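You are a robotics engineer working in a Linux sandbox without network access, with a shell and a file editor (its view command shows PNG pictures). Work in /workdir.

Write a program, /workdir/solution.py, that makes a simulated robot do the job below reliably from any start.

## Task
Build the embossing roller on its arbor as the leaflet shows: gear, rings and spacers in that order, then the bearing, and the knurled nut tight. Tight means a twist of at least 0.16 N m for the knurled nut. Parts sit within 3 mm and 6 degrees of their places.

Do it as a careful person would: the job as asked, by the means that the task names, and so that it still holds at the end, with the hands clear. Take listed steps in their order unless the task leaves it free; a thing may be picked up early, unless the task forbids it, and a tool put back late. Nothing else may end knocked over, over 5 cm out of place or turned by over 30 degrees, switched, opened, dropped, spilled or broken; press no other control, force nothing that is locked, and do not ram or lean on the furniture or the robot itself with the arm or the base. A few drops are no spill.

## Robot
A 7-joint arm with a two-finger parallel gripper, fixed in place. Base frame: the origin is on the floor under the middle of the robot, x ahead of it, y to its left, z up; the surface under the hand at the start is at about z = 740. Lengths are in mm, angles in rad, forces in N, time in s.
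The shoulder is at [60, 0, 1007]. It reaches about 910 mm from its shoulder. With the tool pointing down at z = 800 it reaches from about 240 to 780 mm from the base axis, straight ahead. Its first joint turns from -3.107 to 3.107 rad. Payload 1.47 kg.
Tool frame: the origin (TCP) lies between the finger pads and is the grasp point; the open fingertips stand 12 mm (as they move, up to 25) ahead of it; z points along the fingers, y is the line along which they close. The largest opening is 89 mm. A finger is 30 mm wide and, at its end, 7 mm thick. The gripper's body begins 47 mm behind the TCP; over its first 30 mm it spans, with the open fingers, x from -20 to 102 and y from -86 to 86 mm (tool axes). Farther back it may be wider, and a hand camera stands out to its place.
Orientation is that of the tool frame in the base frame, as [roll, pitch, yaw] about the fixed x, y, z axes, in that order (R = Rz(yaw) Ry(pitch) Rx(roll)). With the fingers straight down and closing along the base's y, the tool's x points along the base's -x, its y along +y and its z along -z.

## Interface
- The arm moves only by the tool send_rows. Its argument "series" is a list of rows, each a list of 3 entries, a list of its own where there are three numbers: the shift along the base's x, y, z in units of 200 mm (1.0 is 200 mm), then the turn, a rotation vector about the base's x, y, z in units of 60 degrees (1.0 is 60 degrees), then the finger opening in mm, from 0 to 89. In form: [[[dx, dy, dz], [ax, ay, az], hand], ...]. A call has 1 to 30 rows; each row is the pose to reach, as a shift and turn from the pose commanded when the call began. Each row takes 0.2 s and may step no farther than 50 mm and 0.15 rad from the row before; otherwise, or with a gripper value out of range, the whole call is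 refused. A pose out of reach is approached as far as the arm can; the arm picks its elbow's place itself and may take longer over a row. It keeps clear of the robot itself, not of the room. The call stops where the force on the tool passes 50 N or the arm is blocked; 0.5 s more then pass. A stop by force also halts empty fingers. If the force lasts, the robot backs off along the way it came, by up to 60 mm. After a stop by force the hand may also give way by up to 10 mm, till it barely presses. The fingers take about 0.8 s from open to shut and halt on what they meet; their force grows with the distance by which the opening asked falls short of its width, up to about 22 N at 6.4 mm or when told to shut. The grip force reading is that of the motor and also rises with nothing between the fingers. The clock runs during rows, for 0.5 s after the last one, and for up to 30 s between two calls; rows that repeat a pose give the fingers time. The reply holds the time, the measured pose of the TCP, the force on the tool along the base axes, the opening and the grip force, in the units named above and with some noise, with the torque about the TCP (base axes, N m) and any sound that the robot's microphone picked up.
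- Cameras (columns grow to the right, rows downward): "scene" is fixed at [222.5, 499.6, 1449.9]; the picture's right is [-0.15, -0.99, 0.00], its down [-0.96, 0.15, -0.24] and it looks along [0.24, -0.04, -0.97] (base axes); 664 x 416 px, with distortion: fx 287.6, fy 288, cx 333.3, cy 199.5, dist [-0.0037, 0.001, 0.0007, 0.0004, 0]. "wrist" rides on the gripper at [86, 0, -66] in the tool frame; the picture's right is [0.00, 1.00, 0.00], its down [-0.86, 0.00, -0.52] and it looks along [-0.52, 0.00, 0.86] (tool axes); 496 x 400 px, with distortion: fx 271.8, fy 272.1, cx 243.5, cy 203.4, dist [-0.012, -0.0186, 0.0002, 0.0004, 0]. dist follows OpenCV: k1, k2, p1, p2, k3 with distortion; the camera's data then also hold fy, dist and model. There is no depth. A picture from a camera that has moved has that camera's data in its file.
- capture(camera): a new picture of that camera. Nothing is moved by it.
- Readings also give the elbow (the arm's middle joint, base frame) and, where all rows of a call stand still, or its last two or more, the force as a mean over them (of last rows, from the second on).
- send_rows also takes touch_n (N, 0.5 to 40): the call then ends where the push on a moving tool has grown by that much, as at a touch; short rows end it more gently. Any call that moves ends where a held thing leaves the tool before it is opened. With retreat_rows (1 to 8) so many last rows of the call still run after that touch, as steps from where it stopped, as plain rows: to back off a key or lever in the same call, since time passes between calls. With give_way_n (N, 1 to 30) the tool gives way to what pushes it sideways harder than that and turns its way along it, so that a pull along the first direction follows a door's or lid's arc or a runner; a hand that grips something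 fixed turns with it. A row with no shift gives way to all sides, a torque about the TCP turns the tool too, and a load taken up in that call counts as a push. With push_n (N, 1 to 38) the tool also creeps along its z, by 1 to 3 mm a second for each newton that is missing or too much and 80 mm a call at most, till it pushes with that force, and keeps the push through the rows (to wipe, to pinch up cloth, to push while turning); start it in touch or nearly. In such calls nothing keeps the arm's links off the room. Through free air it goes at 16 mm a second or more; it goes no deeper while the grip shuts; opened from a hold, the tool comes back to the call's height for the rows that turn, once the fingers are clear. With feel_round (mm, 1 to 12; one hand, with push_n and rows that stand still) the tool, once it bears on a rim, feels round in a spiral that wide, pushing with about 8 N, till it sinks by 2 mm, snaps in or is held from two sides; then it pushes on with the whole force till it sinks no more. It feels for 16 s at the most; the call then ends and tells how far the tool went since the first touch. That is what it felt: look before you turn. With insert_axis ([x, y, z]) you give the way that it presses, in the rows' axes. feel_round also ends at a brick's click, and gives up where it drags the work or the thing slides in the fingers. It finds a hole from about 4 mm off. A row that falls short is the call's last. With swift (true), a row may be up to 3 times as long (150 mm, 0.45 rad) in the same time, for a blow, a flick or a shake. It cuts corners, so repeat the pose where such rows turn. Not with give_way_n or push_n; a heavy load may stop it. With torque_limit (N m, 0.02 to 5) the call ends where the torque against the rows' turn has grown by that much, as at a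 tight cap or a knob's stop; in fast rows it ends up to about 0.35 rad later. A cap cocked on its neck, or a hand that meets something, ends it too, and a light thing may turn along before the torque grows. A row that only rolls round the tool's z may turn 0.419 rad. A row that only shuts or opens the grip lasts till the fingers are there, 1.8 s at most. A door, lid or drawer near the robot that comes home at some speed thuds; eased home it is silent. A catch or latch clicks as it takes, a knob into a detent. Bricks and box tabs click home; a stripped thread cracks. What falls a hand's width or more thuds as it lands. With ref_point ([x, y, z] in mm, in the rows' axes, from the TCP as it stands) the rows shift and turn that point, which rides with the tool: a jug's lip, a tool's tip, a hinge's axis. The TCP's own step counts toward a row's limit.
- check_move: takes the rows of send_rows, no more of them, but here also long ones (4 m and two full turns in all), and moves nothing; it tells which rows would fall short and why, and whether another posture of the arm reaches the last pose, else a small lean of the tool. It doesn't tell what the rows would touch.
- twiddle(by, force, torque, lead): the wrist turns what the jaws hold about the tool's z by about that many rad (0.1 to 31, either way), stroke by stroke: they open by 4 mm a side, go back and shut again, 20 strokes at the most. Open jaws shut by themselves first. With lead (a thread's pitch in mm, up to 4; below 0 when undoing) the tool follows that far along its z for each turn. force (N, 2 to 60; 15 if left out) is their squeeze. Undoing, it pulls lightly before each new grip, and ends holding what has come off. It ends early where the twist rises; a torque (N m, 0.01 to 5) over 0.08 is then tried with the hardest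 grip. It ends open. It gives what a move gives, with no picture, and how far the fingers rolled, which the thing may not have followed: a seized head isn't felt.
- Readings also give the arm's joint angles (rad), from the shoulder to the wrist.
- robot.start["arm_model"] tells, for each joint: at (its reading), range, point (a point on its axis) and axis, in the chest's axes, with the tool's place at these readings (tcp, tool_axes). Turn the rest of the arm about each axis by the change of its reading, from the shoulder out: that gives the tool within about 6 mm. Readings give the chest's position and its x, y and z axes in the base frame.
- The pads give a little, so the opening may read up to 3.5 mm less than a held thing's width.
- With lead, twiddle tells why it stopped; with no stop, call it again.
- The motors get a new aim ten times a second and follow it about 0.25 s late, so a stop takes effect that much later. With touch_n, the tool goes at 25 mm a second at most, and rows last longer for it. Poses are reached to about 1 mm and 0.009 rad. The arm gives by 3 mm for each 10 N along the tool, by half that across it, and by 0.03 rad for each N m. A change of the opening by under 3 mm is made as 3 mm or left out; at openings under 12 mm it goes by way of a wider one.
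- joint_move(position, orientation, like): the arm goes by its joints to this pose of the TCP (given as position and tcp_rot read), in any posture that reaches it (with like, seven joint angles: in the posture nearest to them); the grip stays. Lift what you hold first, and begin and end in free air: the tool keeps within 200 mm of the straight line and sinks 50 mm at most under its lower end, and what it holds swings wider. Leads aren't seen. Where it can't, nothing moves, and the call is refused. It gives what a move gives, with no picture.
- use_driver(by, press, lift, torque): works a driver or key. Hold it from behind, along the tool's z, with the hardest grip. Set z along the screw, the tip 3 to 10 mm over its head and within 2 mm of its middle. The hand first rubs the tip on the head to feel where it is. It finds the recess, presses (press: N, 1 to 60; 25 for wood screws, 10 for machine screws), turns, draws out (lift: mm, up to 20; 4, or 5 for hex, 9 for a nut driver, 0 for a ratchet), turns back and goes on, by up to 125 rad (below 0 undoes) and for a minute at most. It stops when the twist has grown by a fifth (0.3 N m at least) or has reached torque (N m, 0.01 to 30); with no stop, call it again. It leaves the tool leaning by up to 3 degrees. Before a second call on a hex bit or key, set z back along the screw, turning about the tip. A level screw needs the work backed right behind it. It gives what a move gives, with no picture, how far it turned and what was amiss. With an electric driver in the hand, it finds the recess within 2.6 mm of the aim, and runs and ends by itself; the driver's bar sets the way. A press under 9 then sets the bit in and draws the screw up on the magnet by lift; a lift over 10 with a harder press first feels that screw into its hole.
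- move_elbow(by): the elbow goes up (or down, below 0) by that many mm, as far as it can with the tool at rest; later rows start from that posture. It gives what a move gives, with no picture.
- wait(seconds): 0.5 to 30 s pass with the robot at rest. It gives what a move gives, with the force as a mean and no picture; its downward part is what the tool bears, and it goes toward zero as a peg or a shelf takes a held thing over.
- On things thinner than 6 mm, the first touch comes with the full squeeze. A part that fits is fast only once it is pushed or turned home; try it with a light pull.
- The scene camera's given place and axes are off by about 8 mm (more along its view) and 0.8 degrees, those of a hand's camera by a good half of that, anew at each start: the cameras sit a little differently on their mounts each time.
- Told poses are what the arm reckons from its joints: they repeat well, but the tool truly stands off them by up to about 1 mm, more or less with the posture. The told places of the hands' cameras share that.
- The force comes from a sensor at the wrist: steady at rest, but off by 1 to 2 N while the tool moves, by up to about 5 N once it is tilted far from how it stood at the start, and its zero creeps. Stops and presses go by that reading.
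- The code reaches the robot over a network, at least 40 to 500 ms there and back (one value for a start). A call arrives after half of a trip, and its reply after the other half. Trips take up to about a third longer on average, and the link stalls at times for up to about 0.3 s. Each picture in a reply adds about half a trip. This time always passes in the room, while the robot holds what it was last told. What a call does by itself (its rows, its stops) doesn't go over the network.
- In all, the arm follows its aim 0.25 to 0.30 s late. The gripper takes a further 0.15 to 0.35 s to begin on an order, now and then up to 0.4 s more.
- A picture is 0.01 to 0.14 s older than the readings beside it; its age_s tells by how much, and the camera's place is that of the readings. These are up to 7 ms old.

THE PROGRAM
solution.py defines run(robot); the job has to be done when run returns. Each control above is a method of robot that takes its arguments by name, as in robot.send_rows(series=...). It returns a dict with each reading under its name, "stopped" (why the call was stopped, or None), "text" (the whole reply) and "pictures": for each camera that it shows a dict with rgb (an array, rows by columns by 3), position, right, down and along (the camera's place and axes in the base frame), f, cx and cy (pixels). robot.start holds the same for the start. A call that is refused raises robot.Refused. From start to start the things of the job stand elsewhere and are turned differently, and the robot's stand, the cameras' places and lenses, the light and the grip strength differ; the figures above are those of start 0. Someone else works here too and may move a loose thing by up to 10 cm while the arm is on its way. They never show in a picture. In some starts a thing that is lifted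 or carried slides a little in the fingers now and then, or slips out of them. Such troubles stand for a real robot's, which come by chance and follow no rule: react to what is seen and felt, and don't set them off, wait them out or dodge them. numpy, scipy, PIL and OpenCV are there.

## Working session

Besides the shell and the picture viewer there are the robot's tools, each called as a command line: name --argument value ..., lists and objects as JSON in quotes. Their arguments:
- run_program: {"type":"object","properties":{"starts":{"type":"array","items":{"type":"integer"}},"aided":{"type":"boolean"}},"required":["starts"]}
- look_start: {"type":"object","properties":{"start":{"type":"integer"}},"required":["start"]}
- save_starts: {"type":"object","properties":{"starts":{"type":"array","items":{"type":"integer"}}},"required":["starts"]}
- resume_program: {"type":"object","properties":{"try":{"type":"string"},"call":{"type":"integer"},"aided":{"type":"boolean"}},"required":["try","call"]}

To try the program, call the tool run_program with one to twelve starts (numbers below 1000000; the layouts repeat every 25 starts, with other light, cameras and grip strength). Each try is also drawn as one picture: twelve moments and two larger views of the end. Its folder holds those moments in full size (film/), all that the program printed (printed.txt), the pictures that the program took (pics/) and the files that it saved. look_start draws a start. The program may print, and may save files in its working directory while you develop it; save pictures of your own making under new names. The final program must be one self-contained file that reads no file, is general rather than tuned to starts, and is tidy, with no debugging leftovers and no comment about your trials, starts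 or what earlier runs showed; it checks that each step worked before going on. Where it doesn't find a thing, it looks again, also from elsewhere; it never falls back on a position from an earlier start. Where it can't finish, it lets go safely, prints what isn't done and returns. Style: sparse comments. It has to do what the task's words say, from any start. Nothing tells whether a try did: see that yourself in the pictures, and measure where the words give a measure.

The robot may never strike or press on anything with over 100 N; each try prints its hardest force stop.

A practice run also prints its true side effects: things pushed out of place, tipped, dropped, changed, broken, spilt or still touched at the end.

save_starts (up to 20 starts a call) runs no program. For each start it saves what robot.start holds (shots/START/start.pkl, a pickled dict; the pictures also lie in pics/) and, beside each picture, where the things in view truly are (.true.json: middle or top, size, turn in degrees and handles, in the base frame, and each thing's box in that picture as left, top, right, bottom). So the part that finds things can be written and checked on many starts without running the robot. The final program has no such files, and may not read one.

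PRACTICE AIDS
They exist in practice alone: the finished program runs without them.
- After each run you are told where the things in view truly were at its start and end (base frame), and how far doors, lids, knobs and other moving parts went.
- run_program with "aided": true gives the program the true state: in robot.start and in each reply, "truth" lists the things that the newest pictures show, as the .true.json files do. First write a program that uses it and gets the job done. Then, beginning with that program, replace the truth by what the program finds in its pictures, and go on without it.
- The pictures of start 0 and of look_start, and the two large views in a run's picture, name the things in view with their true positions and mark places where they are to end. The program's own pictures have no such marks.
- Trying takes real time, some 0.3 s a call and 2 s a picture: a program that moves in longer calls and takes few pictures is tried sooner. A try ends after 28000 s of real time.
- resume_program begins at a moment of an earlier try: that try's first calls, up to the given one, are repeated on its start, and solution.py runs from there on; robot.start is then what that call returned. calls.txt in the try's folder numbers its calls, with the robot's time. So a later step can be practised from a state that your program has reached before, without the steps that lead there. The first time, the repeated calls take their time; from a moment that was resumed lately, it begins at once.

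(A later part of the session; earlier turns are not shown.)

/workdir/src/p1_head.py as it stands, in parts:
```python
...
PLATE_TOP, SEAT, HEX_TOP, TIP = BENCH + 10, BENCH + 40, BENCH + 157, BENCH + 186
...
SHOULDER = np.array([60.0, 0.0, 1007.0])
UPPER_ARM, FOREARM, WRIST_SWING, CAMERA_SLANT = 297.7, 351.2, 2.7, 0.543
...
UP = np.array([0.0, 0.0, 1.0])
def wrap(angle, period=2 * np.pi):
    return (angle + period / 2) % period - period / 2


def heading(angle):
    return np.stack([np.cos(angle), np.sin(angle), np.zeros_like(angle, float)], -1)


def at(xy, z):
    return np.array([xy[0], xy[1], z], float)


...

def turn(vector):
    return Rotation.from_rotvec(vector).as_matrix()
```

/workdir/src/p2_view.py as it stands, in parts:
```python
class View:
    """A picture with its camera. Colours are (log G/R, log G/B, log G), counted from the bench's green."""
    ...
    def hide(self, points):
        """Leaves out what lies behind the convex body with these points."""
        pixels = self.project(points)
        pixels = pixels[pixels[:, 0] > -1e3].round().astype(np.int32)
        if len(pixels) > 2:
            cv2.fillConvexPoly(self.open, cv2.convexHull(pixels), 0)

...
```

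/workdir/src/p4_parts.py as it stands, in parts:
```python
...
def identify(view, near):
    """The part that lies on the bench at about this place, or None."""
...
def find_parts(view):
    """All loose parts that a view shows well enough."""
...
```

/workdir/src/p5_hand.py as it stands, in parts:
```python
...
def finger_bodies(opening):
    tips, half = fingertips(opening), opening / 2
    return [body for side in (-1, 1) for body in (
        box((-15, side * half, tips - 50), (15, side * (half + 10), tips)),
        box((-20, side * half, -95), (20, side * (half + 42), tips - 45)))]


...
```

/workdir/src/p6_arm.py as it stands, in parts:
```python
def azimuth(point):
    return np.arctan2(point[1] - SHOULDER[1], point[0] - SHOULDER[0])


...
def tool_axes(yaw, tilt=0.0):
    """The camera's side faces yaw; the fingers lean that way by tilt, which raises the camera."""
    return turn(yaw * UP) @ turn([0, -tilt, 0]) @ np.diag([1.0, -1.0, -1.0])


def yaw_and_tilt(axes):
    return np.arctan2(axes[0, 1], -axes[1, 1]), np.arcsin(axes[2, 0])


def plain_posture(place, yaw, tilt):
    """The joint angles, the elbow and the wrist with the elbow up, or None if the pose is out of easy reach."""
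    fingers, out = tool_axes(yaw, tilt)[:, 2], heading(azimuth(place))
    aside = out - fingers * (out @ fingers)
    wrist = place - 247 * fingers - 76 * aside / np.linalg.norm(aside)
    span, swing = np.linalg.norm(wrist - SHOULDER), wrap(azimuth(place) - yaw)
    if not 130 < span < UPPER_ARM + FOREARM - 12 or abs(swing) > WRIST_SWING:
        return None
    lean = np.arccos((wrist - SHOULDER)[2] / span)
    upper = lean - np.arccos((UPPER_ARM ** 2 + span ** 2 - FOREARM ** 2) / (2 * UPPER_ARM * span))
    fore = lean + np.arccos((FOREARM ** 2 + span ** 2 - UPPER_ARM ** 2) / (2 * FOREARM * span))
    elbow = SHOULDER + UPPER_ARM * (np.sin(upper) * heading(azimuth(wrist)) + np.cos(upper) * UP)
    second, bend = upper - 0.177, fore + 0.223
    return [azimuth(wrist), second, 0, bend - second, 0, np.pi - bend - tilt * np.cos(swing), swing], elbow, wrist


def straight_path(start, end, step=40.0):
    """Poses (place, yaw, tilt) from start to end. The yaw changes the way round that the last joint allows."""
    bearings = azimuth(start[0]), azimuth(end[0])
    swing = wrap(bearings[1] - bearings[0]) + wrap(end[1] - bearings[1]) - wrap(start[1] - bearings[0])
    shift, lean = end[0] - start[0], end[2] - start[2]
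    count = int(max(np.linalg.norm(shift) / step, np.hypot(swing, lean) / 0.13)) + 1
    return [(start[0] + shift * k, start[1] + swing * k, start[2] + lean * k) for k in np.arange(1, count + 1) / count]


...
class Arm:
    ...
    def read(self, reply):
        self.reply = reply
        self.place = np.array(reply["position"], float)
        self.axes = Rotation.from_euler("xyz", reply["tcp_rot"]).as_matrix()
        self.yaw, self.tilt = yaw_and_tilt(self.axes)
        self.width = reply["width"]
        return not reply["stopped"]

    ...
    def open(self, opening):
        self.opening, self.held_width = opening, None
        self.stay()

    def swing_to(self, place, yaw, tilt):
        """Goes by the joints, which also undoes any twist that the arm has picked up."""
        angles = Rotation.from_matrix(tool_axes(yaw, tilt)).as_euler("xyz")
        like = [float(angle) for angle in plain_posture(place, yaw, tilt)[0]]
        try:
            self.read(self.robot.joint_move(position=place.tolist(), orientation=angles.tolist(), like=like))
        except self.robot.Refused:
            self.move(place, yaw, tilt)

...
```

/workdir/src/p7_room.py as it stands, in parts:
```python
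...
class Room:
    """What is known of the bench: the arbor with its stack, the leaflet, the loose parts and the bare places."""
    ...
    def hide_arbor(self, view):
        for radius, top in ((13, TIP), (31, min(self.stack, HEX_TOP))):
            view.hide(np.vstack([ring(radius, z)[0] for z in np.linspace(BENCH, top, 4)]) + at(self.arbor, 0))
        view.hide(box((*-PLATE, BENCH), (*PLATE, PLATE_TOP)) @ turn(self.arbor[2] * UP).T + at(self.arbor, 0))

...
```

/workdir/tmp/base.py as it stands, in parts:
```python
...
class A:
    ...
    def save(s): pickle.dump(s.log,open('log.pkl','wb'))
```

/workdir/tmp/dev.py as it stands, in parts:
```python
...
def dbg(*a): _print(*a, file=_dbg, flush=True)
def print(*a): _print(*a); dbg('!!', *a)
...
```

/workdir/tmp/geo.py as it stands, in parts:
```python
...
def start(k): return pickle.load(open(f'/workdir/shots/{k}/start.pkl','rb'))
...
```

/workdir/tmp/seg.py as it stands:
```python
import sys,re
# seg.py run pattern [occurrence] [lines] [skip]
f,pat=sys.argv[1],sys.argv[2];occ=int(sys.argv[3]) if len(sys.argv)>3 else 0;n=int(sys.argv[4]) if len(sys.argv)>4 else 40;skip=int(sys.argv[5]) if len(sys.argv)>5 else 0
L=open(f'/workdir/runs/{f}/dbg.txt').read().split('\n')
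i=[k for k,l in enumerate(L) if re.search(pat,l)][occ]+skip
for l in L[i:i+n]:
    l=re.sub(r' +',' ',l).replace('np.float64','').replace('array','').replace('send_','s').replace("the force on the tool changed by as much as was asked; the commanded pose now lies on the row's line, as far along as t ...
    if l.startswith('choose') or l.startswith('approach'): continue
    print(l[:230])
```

```bash
cd /workdir; for s in 7 18; do grep -n "^ -> choose\|!!\|^loose" runs/010_start$s/dbg.txt | sed 's/ -> choose//; s/  */ /g' | awk 'NR<=32' | cut -c1-130; echo; done; grep -h "leant\|blocked\|fell short\|REFUSED" runs/010_start*/dbg.txt | wc -l;  grep -c "leant\|blocked\|fell short\|REFUSED" runs/010_start*/dbg.txt
```

```text
29: (drive gear@[ 367.4 -385. ]/0.85 G([ 367. -385. 764.] sw-0.80 tilt0 room9)) 
49:loose drive gear [-1.41 0.22 1.27] 0.5
64: (brass dot ring@[ 268.2 -460.3]/1.06 G([ 268. -460. 764.] sw0.00 tilt0 room25)) 
83:loose brass dot ring [ 0.26 -0.59 0.09] 0.81
98: (black spacer@[ 496.1 -418.6]/1.08 G([ 496. -419. 766.] sw1.00 tilt0 room20)) 
117:loose black spacer [ 0.09 -0.7 0.47] 0.76
136: (steel quilting ring@[ 341.9 -270.1]/0.56 G([ 342. -270. 764.] sw0.00 tilt0 room36)) 
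150:!! steel quilting ring: it slipped out of the fingers
156: (steel quilting ring@[ 224.1 -323.1]/0.89 G([ 224. -323. 764.] sw0.00 tilt0 room28)) 
175:loose steel quilting ring [ 0.2 -0.08 -0.38] 0.76
190: (red spacer@[ 521.5 -496.4]/1.32 G([ 522. -496. 766.] sw0.00 tilt0 room28)) 
209:loose red spacer [-0.4 0.74 -0.36] 0.91
230: (blued wave ring@[ 568.8 -592.3]/0.82 G([ 568. -589. 769.] sw-0.40 tilt0.65 room28)) 
251: (blued wave ring@[ 622.8 -351.7]/0.50 G([ 623. -352. 764.] sw0.50 tilt0 room21)) 
272:loose blued wave ring [-1.19 0.45 0.21] 0.72
293: (red spacer@[ 174.6 -468.9]/0.78 G([ 175. -469. 766.] sw0.00 tilt0 room59)) 
312:loose red spacer [-1.44 -1.07 2.66] 0.83
313:!! red spacer: it has slid in the fingers
325: (red spacer@[ 173.7 -469.5]/0.50 G([ 174. -469. 766.] sw0.00 tilt0 room59)) 
342:!! red spacer: it slipped out of the fingers
364: (red spacer@[ 317.7 -464.4]/0.64 G([ 318. -464. 768.] sw-2.10 tilt-0.2 room6)) 
374: (red spacer@[ 316.9 -463.9]/0.90 G([ 317. -464. 768.] sw-2.10 tilt-0.2 room7)) 
383: (red spacer@[ 316.5 -464. ]/0.91 G([ 317. -464. 768.] sw-2.10 tilt-0.2 room8)) 
392: (red spacer@[ 316.6 -464. ]/0.91 G([ 317. -464. 768.] sw-2.10 tilt-0.2 room7)) 
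401: (red spacer@[ 316.8 -464. ]/0.91 G([ 317. -464. 768.] sw-2.10 tilt-0.2 room7)) 
410: (red spacer@[ 316.9 -464. ]/0.91 G([ 317. -464. 768.] sw-2.10 tilt-0.2 room7)) 
419: (red spacer@[ 316.5 -464.1]/0.91 G([ 317. -464. 768.] sw-2.10 tilt-0.2 room8)) 
428: (red spacer@[ 316.8 -463.9]/0.91 G([ 317. -464. 768.] sw-2.10 tilt-0.2 room7)) 
436:!! red spacer: it could not be picked up
440: (red spacer@[ 317.1 -464.5]/0.90 G([ 317. -465. 768.] sw-2.10 tilt-0.2 room7)) 
449: (red spacer@[ 316.4 -463.8]/0.91 G([ 317. -464. 768.] sw-2.10 tilt-0.2 room8)) 
458: (red spacer@[ 316.7 -463.8]/0.91 G([ 317. -464. 768.] sw-2.10 tilt-0.2 room7)) 

29: (drive gear@[404.9 145.9]/0.97 G([405. 146. 764.] sw0.00 tilt0 room31)) 
49:loose drive gear [-0.4 1.27 -0.02] 0.61
70: (brass dot ring@[429.6 273.9]/1.18 G([430. 274. 764.] sw-0.40 tilt0 room11)) 
89:loose brass dot ring [ 0.79 0.76 -1.23] 0.81
111: (black spacer@[601.7 239.9]/1.14 G([602. 240. 766.] sw-0.70 tilt0 room20)) 
130:loose black spacer [ 0.81 0.62 -0.91] 0.89
145: (steel quilting ring@[595.6 431.1]/0.78 G([596. 431. 764.] sw0.00 tilt0 room36)) 
164:loose steel quilting ring [ 1.45 0.34 -0.64] 0.86
179: (red spacer@[526.1 74.2]/1.00 G([526. 74. 766.] sw0.00 tilt0 room33)) 
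191:!! red spacer: the fingers did not close on it
197: (red spacer@[525.8 74.3]/1.39 G([526. 74. 766.] sw0.00 tilt0 room34)) 
202: (red spacer@[469.2 45.4]/0.73 G([469. 45. 766.] sw0.00 tilt0 room35)) 
221:loose red spacer [ 0.54 0.64 -0.71] 0.85
236: (blued wave ring@[327.6 345.6]/0.67 G([328. 346. 764.] sw0.00 tilt0 room57)) 
255:loose blued wave ring [ 0.39 0.65 -0.18] 0.81
274: (red spacer@[317.1 -33.2]/0.58 G([316. -33. 770.] sw0.00 tilt-0.35 room17)) 
289:!! red spacer: it slipped out of the fingers
310: (red spacer@[379. -16.]/0.61 G([379. -16. 768.] sw0.00 tilt-0.2 room36)) 
332: (red spacer@[372.9 -20.3]/0.50 G([373. -20. 768.] sw0.00 tilt-0.2 room32)) 
353: (red spacer@[372.8 -19.8]/0.50 G([373. -20. 768.] sw0.00 tilt-0.2 room32)) 
374: (red spacer@[372. -19.8]/0.50 G([372. -20. 768.] sw0.00 tilt-0.2 room31)) 
395: (red spacer@[371.8 -20.8]/0.50 G([372. -21. 768.] sw0.00 tilt-0.2 room31)) 
416: (red spacer@[371.8 -20.3]/0.50 G([372. -20. 768.] sw0.00 tilt-0.2 room31)) 
437: (red spacer@[372.9 -20.3]/0.50 G([373. -20. 768.] sw0.00 tilt-0.2 room32)) 
458: (red spacer@[372.2 -20.7]/0.50 G([372. -21. 768.] sw0.00 tilt-0.2 room31)) 
478:!! red spacer: it could not be picked up
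482: (red spacer@[372.5 -20.3]/0.50 G([372. -20. 768.] sw0.00 tilt-0.2 room31)) 
503: (red spacer@[371.7 -20.5]/0.50 G([371. -21. 768.] sw0.00 tilt-0.2 room31)) 
524: (red spacer@[373.8 -20.6]/0.50 G([373. -21. 768.] sw0.00 tilt-0.2 room32)) 
545: (red spacer@[384.6 -14.5]/0.50 G([384. -14. 768.] sw0.00 tilt-0.2 room36)) 
566: (red spacer@[385.3 -14. ]/0.50 G([385. -14. 768.] sw0.00 tilt-0.2 room36)) 
587: (red spacer@[384.6 -14.4]/0.50 G([384. -14. 768.] sw0.00 tilt-0.2 room36)) 

26
runs/010_start1/dbg.txt:0
runs/010_start11/dbg.txt:0
runs/010_start15/dbg.txt:0
runs/010_start17/dbg.txt:25
runs/010_start18/dbg.txt:0
runs/010_start21/dbg.txt:0
runs/010_start23/dbg.txt:0
runs/010_start24/dbg.txt:1
runs/010_start3/dbg.txt:0
runs/010_start6/dbg.txt:0
runs/010_start7/dbg.txt:0
runs/010_start9/dbg.txt:0
```

```bash
cd /workdir; cat >> tmp/lib.py <<'E'
def runlog(name):
    L=pickle.load(open(f'/workdir/runs/{name}/log.pkl','rb'))
    import re
    t=open(f'/workdir/runs/{name}/dbg.txt').read()
    m=re.search(r'-> find_arbor None \((.*)\)\n',t);ar,m1,m2=eval(m.group(1).replace('array','np.array'))
    return L,ar,np.r_[m1,m2/1e3]
def logview(L,i,ar,mount,stack=SEAT):
    _,pic,_,rep=L[i];v=View(pic,mount);pl=np.array(rep['position']);ax=Rotation.from_euler('xyz',rep['tcp_rot']).as_matrix()
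    for b in finger_bodies(rep['width']): v.hide(b@ax.T+pl)
    r=Room(ar);r.stack=stack;r.hide_arbor(v)
    return v
def shade(L,i,v):
    im=L[i][1]['rgb'].copy();e=cv2.morphologyEx(v.open,cv2.MORPH_GRADIENT,np.ones((2,2),np.uint8))>0;im[e]=(255,0,255);return im
E
python - <<'E'
exec(open('tmp/lib.py').read())
L,ar,m=runlog('010_start6')
ims=[]
for i in (41,42):
    v=logview(L,i,ar,m,838);print(identify(v,np.array([580,182,749.])),identify.last);print([(p.kind.name,p.place) for p in find_parts(v)]);ims.append(shade(L,i,v))
from PIL import Image
Image.fromarray(np.hstack(ims)).save('tmp/a.png')
E
```

```text
Part(kind=Kind(name='blued wave ring', radius=28.0, height=14.0, face=26.7, bore=10.35, hexagonal=True), place=array([580.38, 182.37]), sharpness=np.float64(0.9129534178623058)) ('blued wave ring', 0.7883514165878296, np.float64(0.9228821053639191), np.float64(0.9129534178623058), np.True_, np.True_, np.True_)
[('black spacer', array([560.39,  65.16])), ('steel quilting ring', array([456.59, 127.7 ])), ('blued wave ring', array([580.36, 182.38]))]
None ('blued wave ring', 0.8615455627441406, np.float64(0.8436320869343769), np.float64(1.503915106630399), np.True_, np.True_, np.False_)
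[]
```

View /workdir/tmp/a.png

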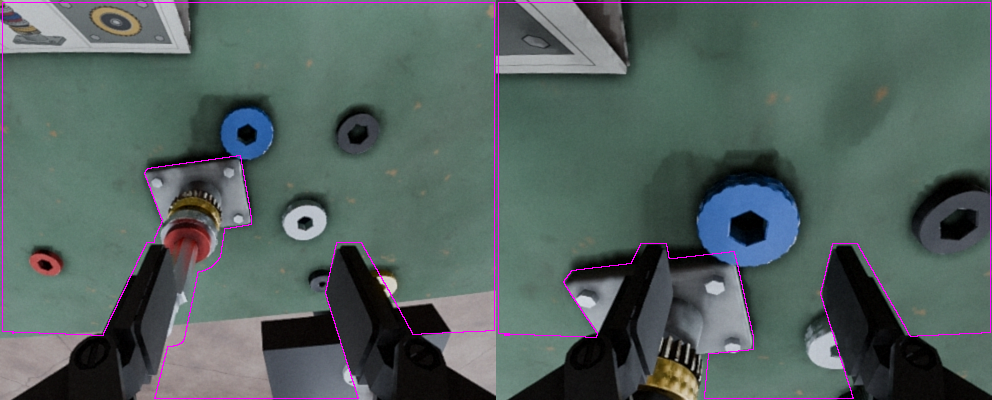

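```bash
cd /workdir; for s in 6 7 18 24; do grep -B2 "left the tool" runs/010_start$s/dbg.txt | grep "send_" | sed 's/  */ /g; s/ q \[.*left the tool.*/ SLIP/; s/ q \[.*//' | cut -c1-130; echo; done; python tmp/seg.py 010_start18 '!! .*did not close' 0 12 -10;  grep -h "leant\|blocked\|fell short\|REFUSED" runs/010_start24/dbg.txt | cut -c1-400; grep -c "press\|wriggle\|feel_round (" runs/010_start*/dbg.txt; grep -h real runs/010_start*/dbg.txt | tr '\n' ' '
```

```text
 93 send_ 3 t130 [454.4 130.2 796.7] [0.52 0. ] F [-0.1, -0.1, -2.6] w 55.7
 94 send_ 5 t131 [454.7 130.1 945.2] [0.52 0. ] F [0.0, -0.2, -0.3] w 2.6 SLIP

 90 send_ 1 t134 [ 340.2 -269.3 764.1] [-0.77 0. ] F [-1.0, 0.3, 1.3] w 55.7
 91 send_ 3 t136 [ 340.1 -269.2 796.3] [-0.77 -0.01] F [-0.3, 0.0, 0.7] w 45.1 SLIP
 204 send_ 5 t300 [ 174.1 -470. 965.9] [-1.33 -0. ] F [-0.7, 0.4, 0.2] w 44.0
 205 send_ 6 t301 [ 367. -462.1 967.7] [-0.7 -0. ] F [-0.7, -0.1, 1.0] w 13.6 SLIP


 524 send_ 1 t735 [ 240.1 -260.5 766. ] [-0.97 -0.2 ] F [-0.2, 0.1, -0.4] w 57.5
 525 send_ 3 t737 [ 239.5 -260.9 798.1] [-0.97 -0.2 ] F [0.1, -0.2, -0.5] w 6.0 SLIP
 668 send_ 1 t936 [ 233.7 -259.9 797.5] [-0.98 -0.2 ] F [0.1, -0.4, -0.5] w 57.5
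 669 send_ 8 {'touch_n': 4} t938 [ 235.1 -263. 779.7] [-0.99 -0.19] F [-0.1, -0.2, 4.6] w 30.4 SLIP
 771 send_ 1 t1077 [ 245.2 -266.4 798.6] [-0.96 -0.2 ] F [0.2, -0.1, -0.6] w 57.5
 772 send_ 8 {'touch_n': 4} t1078 [ 245.6 -266.5 779.1] [-0.97 -0.2 ] F [0.5, -0.7, -0.5] w 41.2 SLIP

 109 s 5 t190 [525.8 73.9 966. ] [0.15 0. ] F [0.0, 0.2, 0.1] w 56.4 q [-0. 0.01 1.09] 
 110 capture 33
 111 s 6 t193 [526.6 74.3 804.8] [0.15 -0. ] F [0.4, 0.5, 0.6] w 56.4 q [0. -0.01 0.66] 
 112 capture 34
 -> approach view 
close_on (red spacer [525.83 74.29 749. ] ([525.83 74.28 765.94] 0.16 0))
 113 s 2 t195 [525.4 74.4 778.6] [0.16 -0. ] F [0.1, 0.4, 0.1] w 56.4 q [0.01 0. 0.59] 
 114 s 3 {t: 5} t196 [525.9 74.3 765.4] [0.15 0.01] F [0.2, 0.3, 0.2] w 56.4 q [0. -0.01 0.54] 
 115 s 1 t198 [525.8 74.2 765.2] [0.15 0.01] F [0.2, 0.2, 0.3] w 0.0 q [0. -0.01 0.54] 
 116 s 1 t200 [525.9 74. 765.5] [0.15 0.01] F [0.0, 0.4, 0.1] w 57.2 q [0. -0.01 0.54] 
!! red spacer: the fingers did not close on it
put_back (red spacer)
  REFUSED joint_move it found no way there; nothing moved
runs/010_start1/dbg.txt:4
runs/010_start11/dbg.txt:8
runs/010_start15/dbg.txt:7
runs/010_start17/dbg.txt:36
runs/010_start18/dbg.txt:5
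runs/010_start21/dbg.txt:0
runs/010_start23/dbg.txt:9
runs/010_start24/dbg.txt:0
runs/010_start3/dbg.txt:5
runs/010_start6/dbg.txt:3
runs/010_start7/dbg.txt:5
runs/010_start9/dbg.txt:17
real 1871 cpu 56 real 666 cpu 15 real 731 cpu 16 real 262 cpu 13 real 1864 cpu 57 real 1593 cpu 68 real 917 cpu 20 real 1279 cpu 61 real 821 cpu 20 real 873 cpu 95 real 1183 cpu 102 real 704 cpu 15 
```

```bash
cd /workdir; cat > tmp/summ.py <<'E'
import sys,re,glob
for f in sys.argv[1:]:
  for d in sorted(glob.glob(f'/workdir/runs/{f}')):
    t=open(d+'/dbg.txt').read();out=[]
    for sec in t.split('\nfit (')[1:]:
        nm=sec.split(')')[0].split()[0][:3]
        rem=''.join(m[0].upper() for m in re.findall(r'\n(press|wriggle|feel_round|set_down|put_back|pinch_on_arbor) \(',sec) ).replace('S','s')
        rem=''.join({'press':'P','wriggle':'W','feel_round':'F','set_down':'s','put_back':'b','pinch_on_arbor':'!','survey':'V'}[m] for m in re.findall(r'\n(press|wriggle|feel_round|set_down|put_back|pinch_on_arbor|survey) \(',sec))
        off=re.findall(r"'off', array\(\[(.*?)\]",sec);off=[float(x) for x in off[-1].split(',')] if off else None
        ch=len(re.findall(r'\nchoose ',sec));seat=re.findall(r'look_at_stack (True|False)',sec)
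        out.append(f"{nm}{'x%d'%ch if ch>1 else ''}{':'+rem[:12] if rem else ''}{'?' if 'False' in seat else ''}"+(f"({off[0]:.1f},{off[1]:.1f})" if off and '-o' in sys.argv else ''))
    warn=len(re.findall('leant|blocked|fell short|REFUSED|Traceback',t))
    print(d.split('/')[-1],' '.join(out),f'WARN{warn}' if warn else '')
E
python tmp/summ.py '010_start[39]' '010_start1[158]' '010_start23' 010_start1 010_start7 -o; python tmp/seg.py 010_start9 '^press' 0 12 -7
```

```text
010_start3 dri:P(-0.0,0.4) brax3:s(-0.0,0.1) bla:P(-0.4,-0.2) ste:P(-1.6,0.9) red:P(-0.0,-0.9) blux2:s(-0.4,0.2) redx2:s(-0.1,-0.2) ste(-0.3,0.1) bla(0.5,-0.1) bra:P(-0.9,0.6) balx2:s(-0.8,0.2) knu(-1.1,0.3) 
010_start9 dri:PW(-1.0,-0.5) bra:PW(-1.0,0.5) bla:P(-0.6,0.7) ste:PW(0.2,0.2) red(0.3,0.6) blu:PW(-1.2,0.1) red:PW(-0.9,0.2) ste:PW(-0.8,0.8) bla:PW(-0.6,0.3) bra:PW(-0.7,-0.2) bal(-0.2,-0.0) knu(-0.5,0.4) 
010_start11 dri:PW(-0.8,-0.3) bra(0.0,-0.1) bla(0.1,0.2) ste(0.3,0.1) red(0.0,0.3) blux2:s(-0.1,-0.0) red(-0.5,-0.4) ste:P(-0.6,0.1) bla:PWFW(0.5,0.2) bra(-0.2,-0.6) bal(0.0,0.1) knu:P(-1.3,0.2) 
010_start15 dri:P(0.1,0.2) bra:PW(-0.5,-0.0) blax2(0.9,0.8) ste(0.7,0.4) red(0.5,0.1) blu:P(-0.7,-0.1) red:PWF(-0.0,0.4) ste(0.1,-0.3) bla(0.1,0.3) brax2:s(-0.3,0.5) bal(0.1,0.2) knu(-0.3,1.1) 
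010_start18 dri:PW(-0.7,0.7) bra:PW(-0.5,0.1) bla(0.0,0.2) ste(-0.0,0.1) redx3:b(-0.2,0.3) blu:P(-0.0,0.1) redx57:sbVVssssssss 
010_start23 drix3:PW(-0.5,1.0) bra(0.3,0.4) bla(-0.2,0.3) ste:P(-0.9,0.5) red(-0.3,0.2) blux2:sPW(-0.9,1.3) redx2:s(0.3,-0.0) stex2:sPW(-0.7,1.0) blax2:s(-0.1,0.8) bra:P(0.0,0.2) bal:P(-0.8,-0.3) knu(-0.3,-0.1) 
010_start1 dri(-0.3,-1.0) bra:P(-0.9,-0.4) bla(0.2,0.3) ste(0.3,-0.5) redx2:s(-0.1,0.1) blux2:s(0.1,0.1) red(0.4,-0.5) ste:PW(-1.2,-0.4) bla(0.2,0.1) bra:P(-1.0,-0.1) balx64:ssssssssbsss 
010_start7 dri(0.0,0.2) bra(0.1,-0.3) bla:P(-0.1,-0.6) stex2:b(-0.5,-0.0) red:PW(-1.1,0.5) blux2:sPW(-0.3,0.3) redx50:bsb!Vbbbbbb? 
 34 capture 11
loose drive gear [1.21 -0.88 -1.02] 0.56
 -> measure_hold None (([-0.57, -0.79, 12.1 ]), (-21.834340075868443))
 35 s 3 t56 [510.7 249.9 955.5] [0.92 0. ] F [0.4, -0.1, -0.1] w 57.7 q [0.21 -0.04 1.1 ] 
 36 s 7 {t: 5} t58 [510.3 250.4 924.5] [0.92 0. ] F [0.3, -0.3, -0.2] w 57.7 q [0.21 -0.05 1.02] 
 37 s 11 {t: 6} t59 [510.3 250.7 920.3] [0.92 0. ] F [0.0, -0.3, 0.0] w 57.7 q [0.21 -0.05 1. ] ["stopped in row 4: touch"]
 38 wait 0 {'seconds': 0.5} t60 [510.3 250.6 920.2] [0.92 0. ] F [0.4, -0.4, -0.5] w 57.7 q [0.21 -0.04 1.01] 
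press ()
 39 s 3 {'push_n': 8, 'give_way_n': 2} t61 [510.3 250.8 919.6] [0.92 0. ] F [-3.9, -2.9, 9.5] w 57.7 q [0.21 -0.05 1.01] 
wriggle ()
 40 s 8 {'push_n': 7, 'give_way_n': 2} t64 [509.2 250.5 900.4] [0.92 0.01] F [0.5, -0.3, 0.0] w 57.7 q [0.21 -0.05 0.94] 
 41 s 5 {t: 7} t65 [509.3 250.2 883.8] [0.92 0.01] F [0.5, -0.2, -0.2] w 57.7 q [0.21 -0.06 0.9 ] 
```

```bash
cd /workdir; grep "leant" runs/010_start17/dbg.txt | sed 's/  */ /g' | cut -c1-170 | head -12; python - <<'E'
exec(open('tmp/lib.py').read())
L,ar,m=runlog('010_start17');print(ar)
s=start(17);am=s['arm_model'];print({k:v for k,v in am.items() if k!='joints'});
for j in am['joints']: print(j)
rep=L[23][3];print(rep['joint angles'],rep['elbow'],rep['position'])
pl=np.array(rep['position']);yaw,tilt=yaw_and_tilt(Rotation.from_euler('xyz',rep['tcp_rot']).as_matrix())
q,e,w=plain_posture(pl,yaw,tilt);print(np.array(q),e,w)
E
```

```text
 73 send_ 6 t126 [539.5 693.8 813.8] [0.87 0.8 ] F [0.0, -0.1, -0.1] w 69.2 q [ 0.03 -0.41 0.17] ['the forearm leant on something, up to 13 N', 'stops so far: 1', 'stoppe
 74 send_ 1 t128 [539.4 693.8 813.7] [0.87 0.8 ] F [0.2, -0.2, -0.1] w 69.2 q [ 0.02 -0.41 0.17] ['the forearm leant on something, up to 5 N', 'stops so far: 1']
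 75 send_ 3 t129 [539.1 694.3 853.3] [0.87 0.8 ] F [0.4, -0.3, 0.3] w 69.2 q [ 0.05 -0.41 0.22] ['the forearm leant on something, up to 4 N', 'stops so far: 1']
 79 send_ 6 t139 [540.2 696.7 811.2] [0.87 0.81] F [0.2, -0.2, 0.1] w 69.2 q [ 0.03 -0.43 0.18] ['the forearm leant on something, up to 9 N', 'stops so far: 1']
 81 send_ 2 t141 [540.4 703.2 815.9] [0.87 0.84] F [0.6, 0.0, -0.3] w 69.2 q [ 0.01 -0.43 0.15] ['the forearm leant on something, up to 43 N', 'hardest press of base, tru
 82 send_ 10 {'touch_n': 5} t143 [542.4 706.6 817.2] [0.87 0.86] F [0.1, -0.2, -0.2] w 69.2 q [-0. -0.42 0.14] ['the forearm leant on something, up to 27 N', 'hardest pre
 83 send_ 1 t144 [542.6 706.5 817.2] [0.87 0.86] F [0.3, -0.5, -0.3] w 69.2 q [-0. -0.42 0.14] ['the forearm leant on something, up to 5 N', 'hardest press of base, trunk
 84 send_ 3 t145 [542.6 706. 856.8] [0.87 0.85] F [0.1, -0.3, -0.3] w 69.2 q [ 0.02 -0.42 0.19] ['the forearm leant on something, up to 7 N', 'hardest press of base, trun
 88 send_ 6 t156 [538.1 693. 811.3] [0.86 0.8 ] F [0.1, -0.1, -0.1] w 69.2 q [ 0.03 -0.43 0.17] ['the forearm leant on something, up to 30 N', 'hardest press of base, tru
 89 send_ 1 t156 [537.9 693. 811.3] [0.86 0.8 ] F [0.3, -0.1, -0.1] w 69.2 q [ 0.02 -0.43 0.17] ['the forearm leant on something, up to 6 N', 'hardest press of base, trun
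 90 send_ 3 t159 [538.3 693. 851.2] [0.86 0.79] F [0.1, -0.2, -0.2] w 69.2 q [ 0.06 -0.42 0.23] ['the forearm leant on something, up to 6 N', 'hardest press of base, trun
 94 send_ 6 t168 [537. 693.9 810.5] [0.87 0.8 ] F [0.2, -0.4, -0.1] w 69.2 q [ 0.04 -0.44 0.18] ['the forearm leant on something, up to 36 N', 'hardest press of base, tru
[459.84 449.61   1.57]
{'at': [1.18805, -0.72693, -0.64577, 2.09335, -0.41329, 1.65824, -2.5049], 'range': [[-3.05433, 3.05433], [-2.02458, 2.05949], [-3.05433, 3.05433], [-0.05236, 3.15905], [-3.05433, 3.05433], [-1.65806, 3.10669], [-3.05433, 3.05433]], 'point': [[60.0, 0.0, 0.0], [60.0, 0.0, 0.0], [-12.7, -180.6, 218.9], [28.3, -163.4, 246.8], [316.1, 10.9, 347.3], [316.1, 10.9, 347.3], [377.2, 56.1, 250.3]], 'axis': [[0.0, 0.0, 1.0], [-0.9277, 0.3734, 0.0], [-0.2482, -0.6165, 0.7472], [-0.5729, 0.7154, 0.4], [0.8008, 0.5926, 0.0871], [-0.5949, 0.8038, -0.0001], [-0.0001, -0.0002, -1.0]], 'slides': [False, False, False, False, False, False, False], 'tcp': [377.1, 56.1, 100.5], 'tool_axes': [[-1.0, -0.0005, 0.0001], [-0.0005, 1.0, -0.0002], [-0.0001, -0.0002, -1.0]]}Traceback (most recent call last):
  File "<stdin>", line 4, in <module>
KeyError: 'joints'
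```

View /workdir/runs/010_start17/film.png

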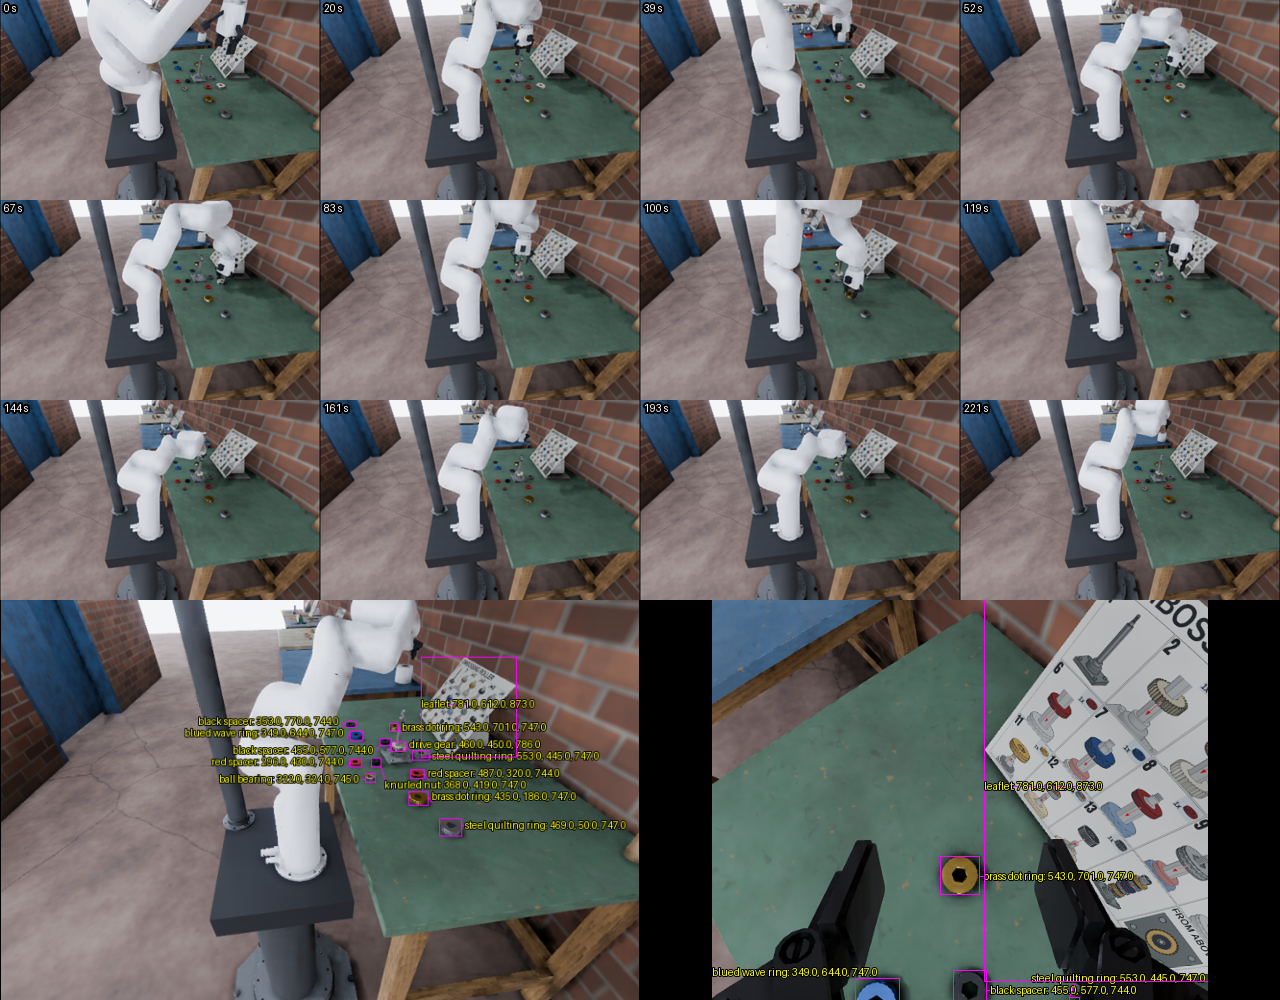

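```bash
cd /workdir; cat >> tmp/lib.py <<'E'
def fk(am,q):
    P=np.array(am['point'],float)+[0,0,1007];A=np.array(am['axis'],float);T=np.array(am['tcp'],float)+[0,0,1007]
    for i in range(7):
        R=turn(A[i]*(q[i]-am['at'][i]));P[i+1:]=(P[i+1:]-P[i])@R.T+P[i];A[i+1:]=A[i+1:]@R.T;T=R@(T-P[i])+P[i]
    return P,A,T
E
python - <<'E'
exec(open('tmp/lib.py').read())
L,ar,m=runlog('010_start17')
am=start(17)['arm_model']
for e in L:
    if not isinstance(e[0],int): continue
    rep=e[3]
    if 'leant' not in rep['text']: continue
    P,A,T=fk(am,rep['joint angles'])
    pl=np.array(rep['position']);yaw,tilt=yaw_and_tilt(Rotation.from_euler('xyz',rep['tcp_rot']).as_matrix())
    q,el,w=plain_posture(pl,yaw,tilt)
    F=np.array([A[4],A[5],np.cross(A[4],A[5])])
    print('q',np.array(rep['joint angles']),'wrist',P[5],w,'elbow',P[3],el,'tip in (fore,j6,x)',F@(at(ar,TIP)-P[5]),F)
E
```

```text
q [ 0.94  1.21  0.03  0.97 -0.43  0.18  0.46] wrist [420.21 502.92 932.4 ] [399.74 513.86 927.93] elbow [ 232.09  236.47 1062.5 ] [ 221.16  243.75 1063.91] tip in (fore,j6,x) [-13.8  -51.42 -40.23] [[ 0.47  0.68 -0.57]
 [-0.88  0.35 -0.32]
 [-0.02  0.65  0.76]]
q [ 0.93  1.21  0.04  0.97 -0.46  0.18  0.48] wrist [421.48 502.04 932.55] [398.97 513.67 927.47] elbow [ 233.77  235.23 1062.52] [ 220.88  243.79 1064.54] tip in (fore,j6,x) [-14.02 -49.24 -40.52] [[ 0.47  0.68 -0.57]
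 [-0.88  0.33 -0.33]
 [-0.03  0.65  0.76]]
q [ 0.93  1.21  0.04  0.97 -0.46  0.19  0.48] wrist [420.91 502.44 932.51] [399.25 513.47 926.72] elbow [ 233.24  235.63 1062.51] [ 221.07  243.78 1064.04] tip in (fore,j6,x) [-14.   -49.74 -40.97] [[ 0.47  0.68 -0.57]
 [-0.88  0.33 -0.33]
 [-0.04  0.65  0.75]]
```

```bash
cd /workdir; python - <<'E'
p='src/p6_arm.py';s=open(p).read()
a=s.index("def plain_posture");b=s.index("def straight_path")
s=s[:a]+'''def plain_posture(place, yaw, tilt):
    """The arm with its elbow up, or None if the pose is out of easy reach."""
    fingers, out = tool_axes(yaw, tilt)[:, 2], heading(azimuth(place))
    swing, aside = wrap(azimuth(place) - yaw), unit(out - fingers * (out @ fingers))
    upward = aside
    # The wrist stands off the tool's axis towards the forearm, whose own direction depends on the wrist.
    for _ in range(5 if tilt else 1):
        wrist = place - 247 * fingers - 76 * aside
        span, out = np.linalg.norm(wrist - SHOULDER), heading(azimuth(wrist))
        if not 130 < span < UPPER_ARM + FOREARM - 12 or abs(swing) > WRIST_SWING:
            return None
        lean = np.arccos((wrist - SHOULDER)[2] / span)
        upper = lean - np.arccos((UPPER_ARM ** 2 + span ** 2 - FOREARM ** 2) / (2 * UPPER_ARM * span))
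        bend = lean + np.arccos((FOREARM ** 2 + span ** 2 - UPPER_ARM ** 2) / (2 * FOREARM * span)) + 0.223
        forearm = np.sin(bend) * out + np.cos(bend) * UP
        across = forearm - fingers * (forearm @ fingers)
        aside = unit(aside + across / np.copysign(np.linalg.norm(across) + 0.02, across @ upward))
    joints = [azimuth(wrist), upper - 0.177, 0, bend - upper + 0.177, 0, np.pi - bend - tilt * np.cos(swing), swing]
    return Posture(joints, wrist, forearm, np.cross(fingers, aside))


'''+s[b:]
s=s.replace("def azimuth(point):",'''Posture = namedtuple("Posture", "joints wrist forearm hinge")


def azimuth(point):''',1)
s=s.replace("plain_posture(place, yaw, tilt)[0]]","plain_posture(place, yaw, tilt).joints]")
open(p,'w').write(s)
p='src/p1_head.py';s=open(p).read()
s=s.replace("def turn(vector):",'''def unit(vector):
    return vector / (np.linalg.norm(vector) + 1e-9)


def turn(vector):''')
open(p,'w').write(s)
E
python - <<'E'
exec(open('tmp/lib.py').read())
for k in (3,7,17,23,15,11,1):
    L,ar,m=runlog(f'010_start{k}');am=start(k)['arm_model'];seen=set()
    for e in L:
        if not isinstance(e[0],int): continue
        rep=e[3];pl=np.array(rep['position']);yaw,tilt=yaw_and_tilt(Rotation.from_euler('xyz',rep['tcp_rot']).as_matrix())
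        if abs(tilt)<.1 or pl[2]>900 or tuple((pl/30).round()) in seen: continue
        seen.add(tuple((pl/30).round()))
        P,A,T=fk(am,rep['joint angles']);po=plain_posture(pl,yaw,tilt)
        if po: print(k,'tilt %.2f sw %.2f'%(tilt,wrap(yaw-azimuth(pl))),'q',np.array(rep['joint angles'])[[2,4,5]],'err',(P[5]-po.wrist).round(),'hinge %.2f'%(po.hinge@A[5]))
        else: print(k,'none',pl,tilt)
E
```

```text
3 tilt -0.35 sw -0.60 q [0.18 0.21 0.92] err [0. 2. 0.] hinge -1.00
3 tilt 0.20 sw 0.00 q [ 0.43 -0.45  0.97] err [13. -6. -0.] hinge -0.98
3 tilt 0.20 sw -0.00 q [0.   0.01 0.86] err [ 1. -1. -0.] hinge -1.00
3 tilt -0.20 sw 0.00 q [ 0.16 -0.    0.81] err [-1.  0. -0.] hinge -1.00
7 tilt 0.65 sw -0.40 q [-0.26 -0.32  0.3 ] err [ 7. 14. -9.] hinge -0.97
7 tilt -0.20 sw -2.10 q [-0.09  0.36  0.63] err [ 4. -0.  1.] hinge -1.00
7 tilt -0.20 sw -2.10 q [-0.08  0.36  0.63] err [ 2. -1.  1.] hinge -1.00
17 tilt 0.81 sw -0.10 q [ 0.03 -0.43  0.18] err [ 3. -1.  0.] hinge -1.00
23 tilt 0.95 sw 0.20 q [ 0.41 -0.02  0.01] err [ 17. -38. -30.] hinge -0.78
23 tilt 0.20 sw 0.00 q [ 0.04 -0.04  0.99] err [ 1. -1.  0.] hinge -1.00
23 tilt 0.65 sw -0.00 q [ 0.05 -0.11  0.31] err [ 3. -2.  0.] hinge -1.00
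23 tilt 0.50 sw -0.00 q [ 0.03 -0.05  0.5 ] err [ 1. -1. -1.] hinge -1.00
15 tilt 0.35 sw -0.11 q [ 0.26 -0.37  0.75] err [ 8. -7.  0.] hinge -0.99
11 tilt 0.21 sw -0.00 q [ 0.07 -0.07  0.82] err [ 2. -2.  0.] hinge -1.00
1 tilt 0.20 sw -0.10 q [ 0.18 -0.22  0.85] err [ 6. -5. -0.] hinge -1.00
1 tilt 0.50 sw 0.00 q [ 0.21 -0.29  0.58] err [ 7. -5.  1.] hinge -0.99
1 tilt -0.20 sw 0.00 q [0.29 0.02 0.81] err [-0.  0.  0.] hinge -1.00
```

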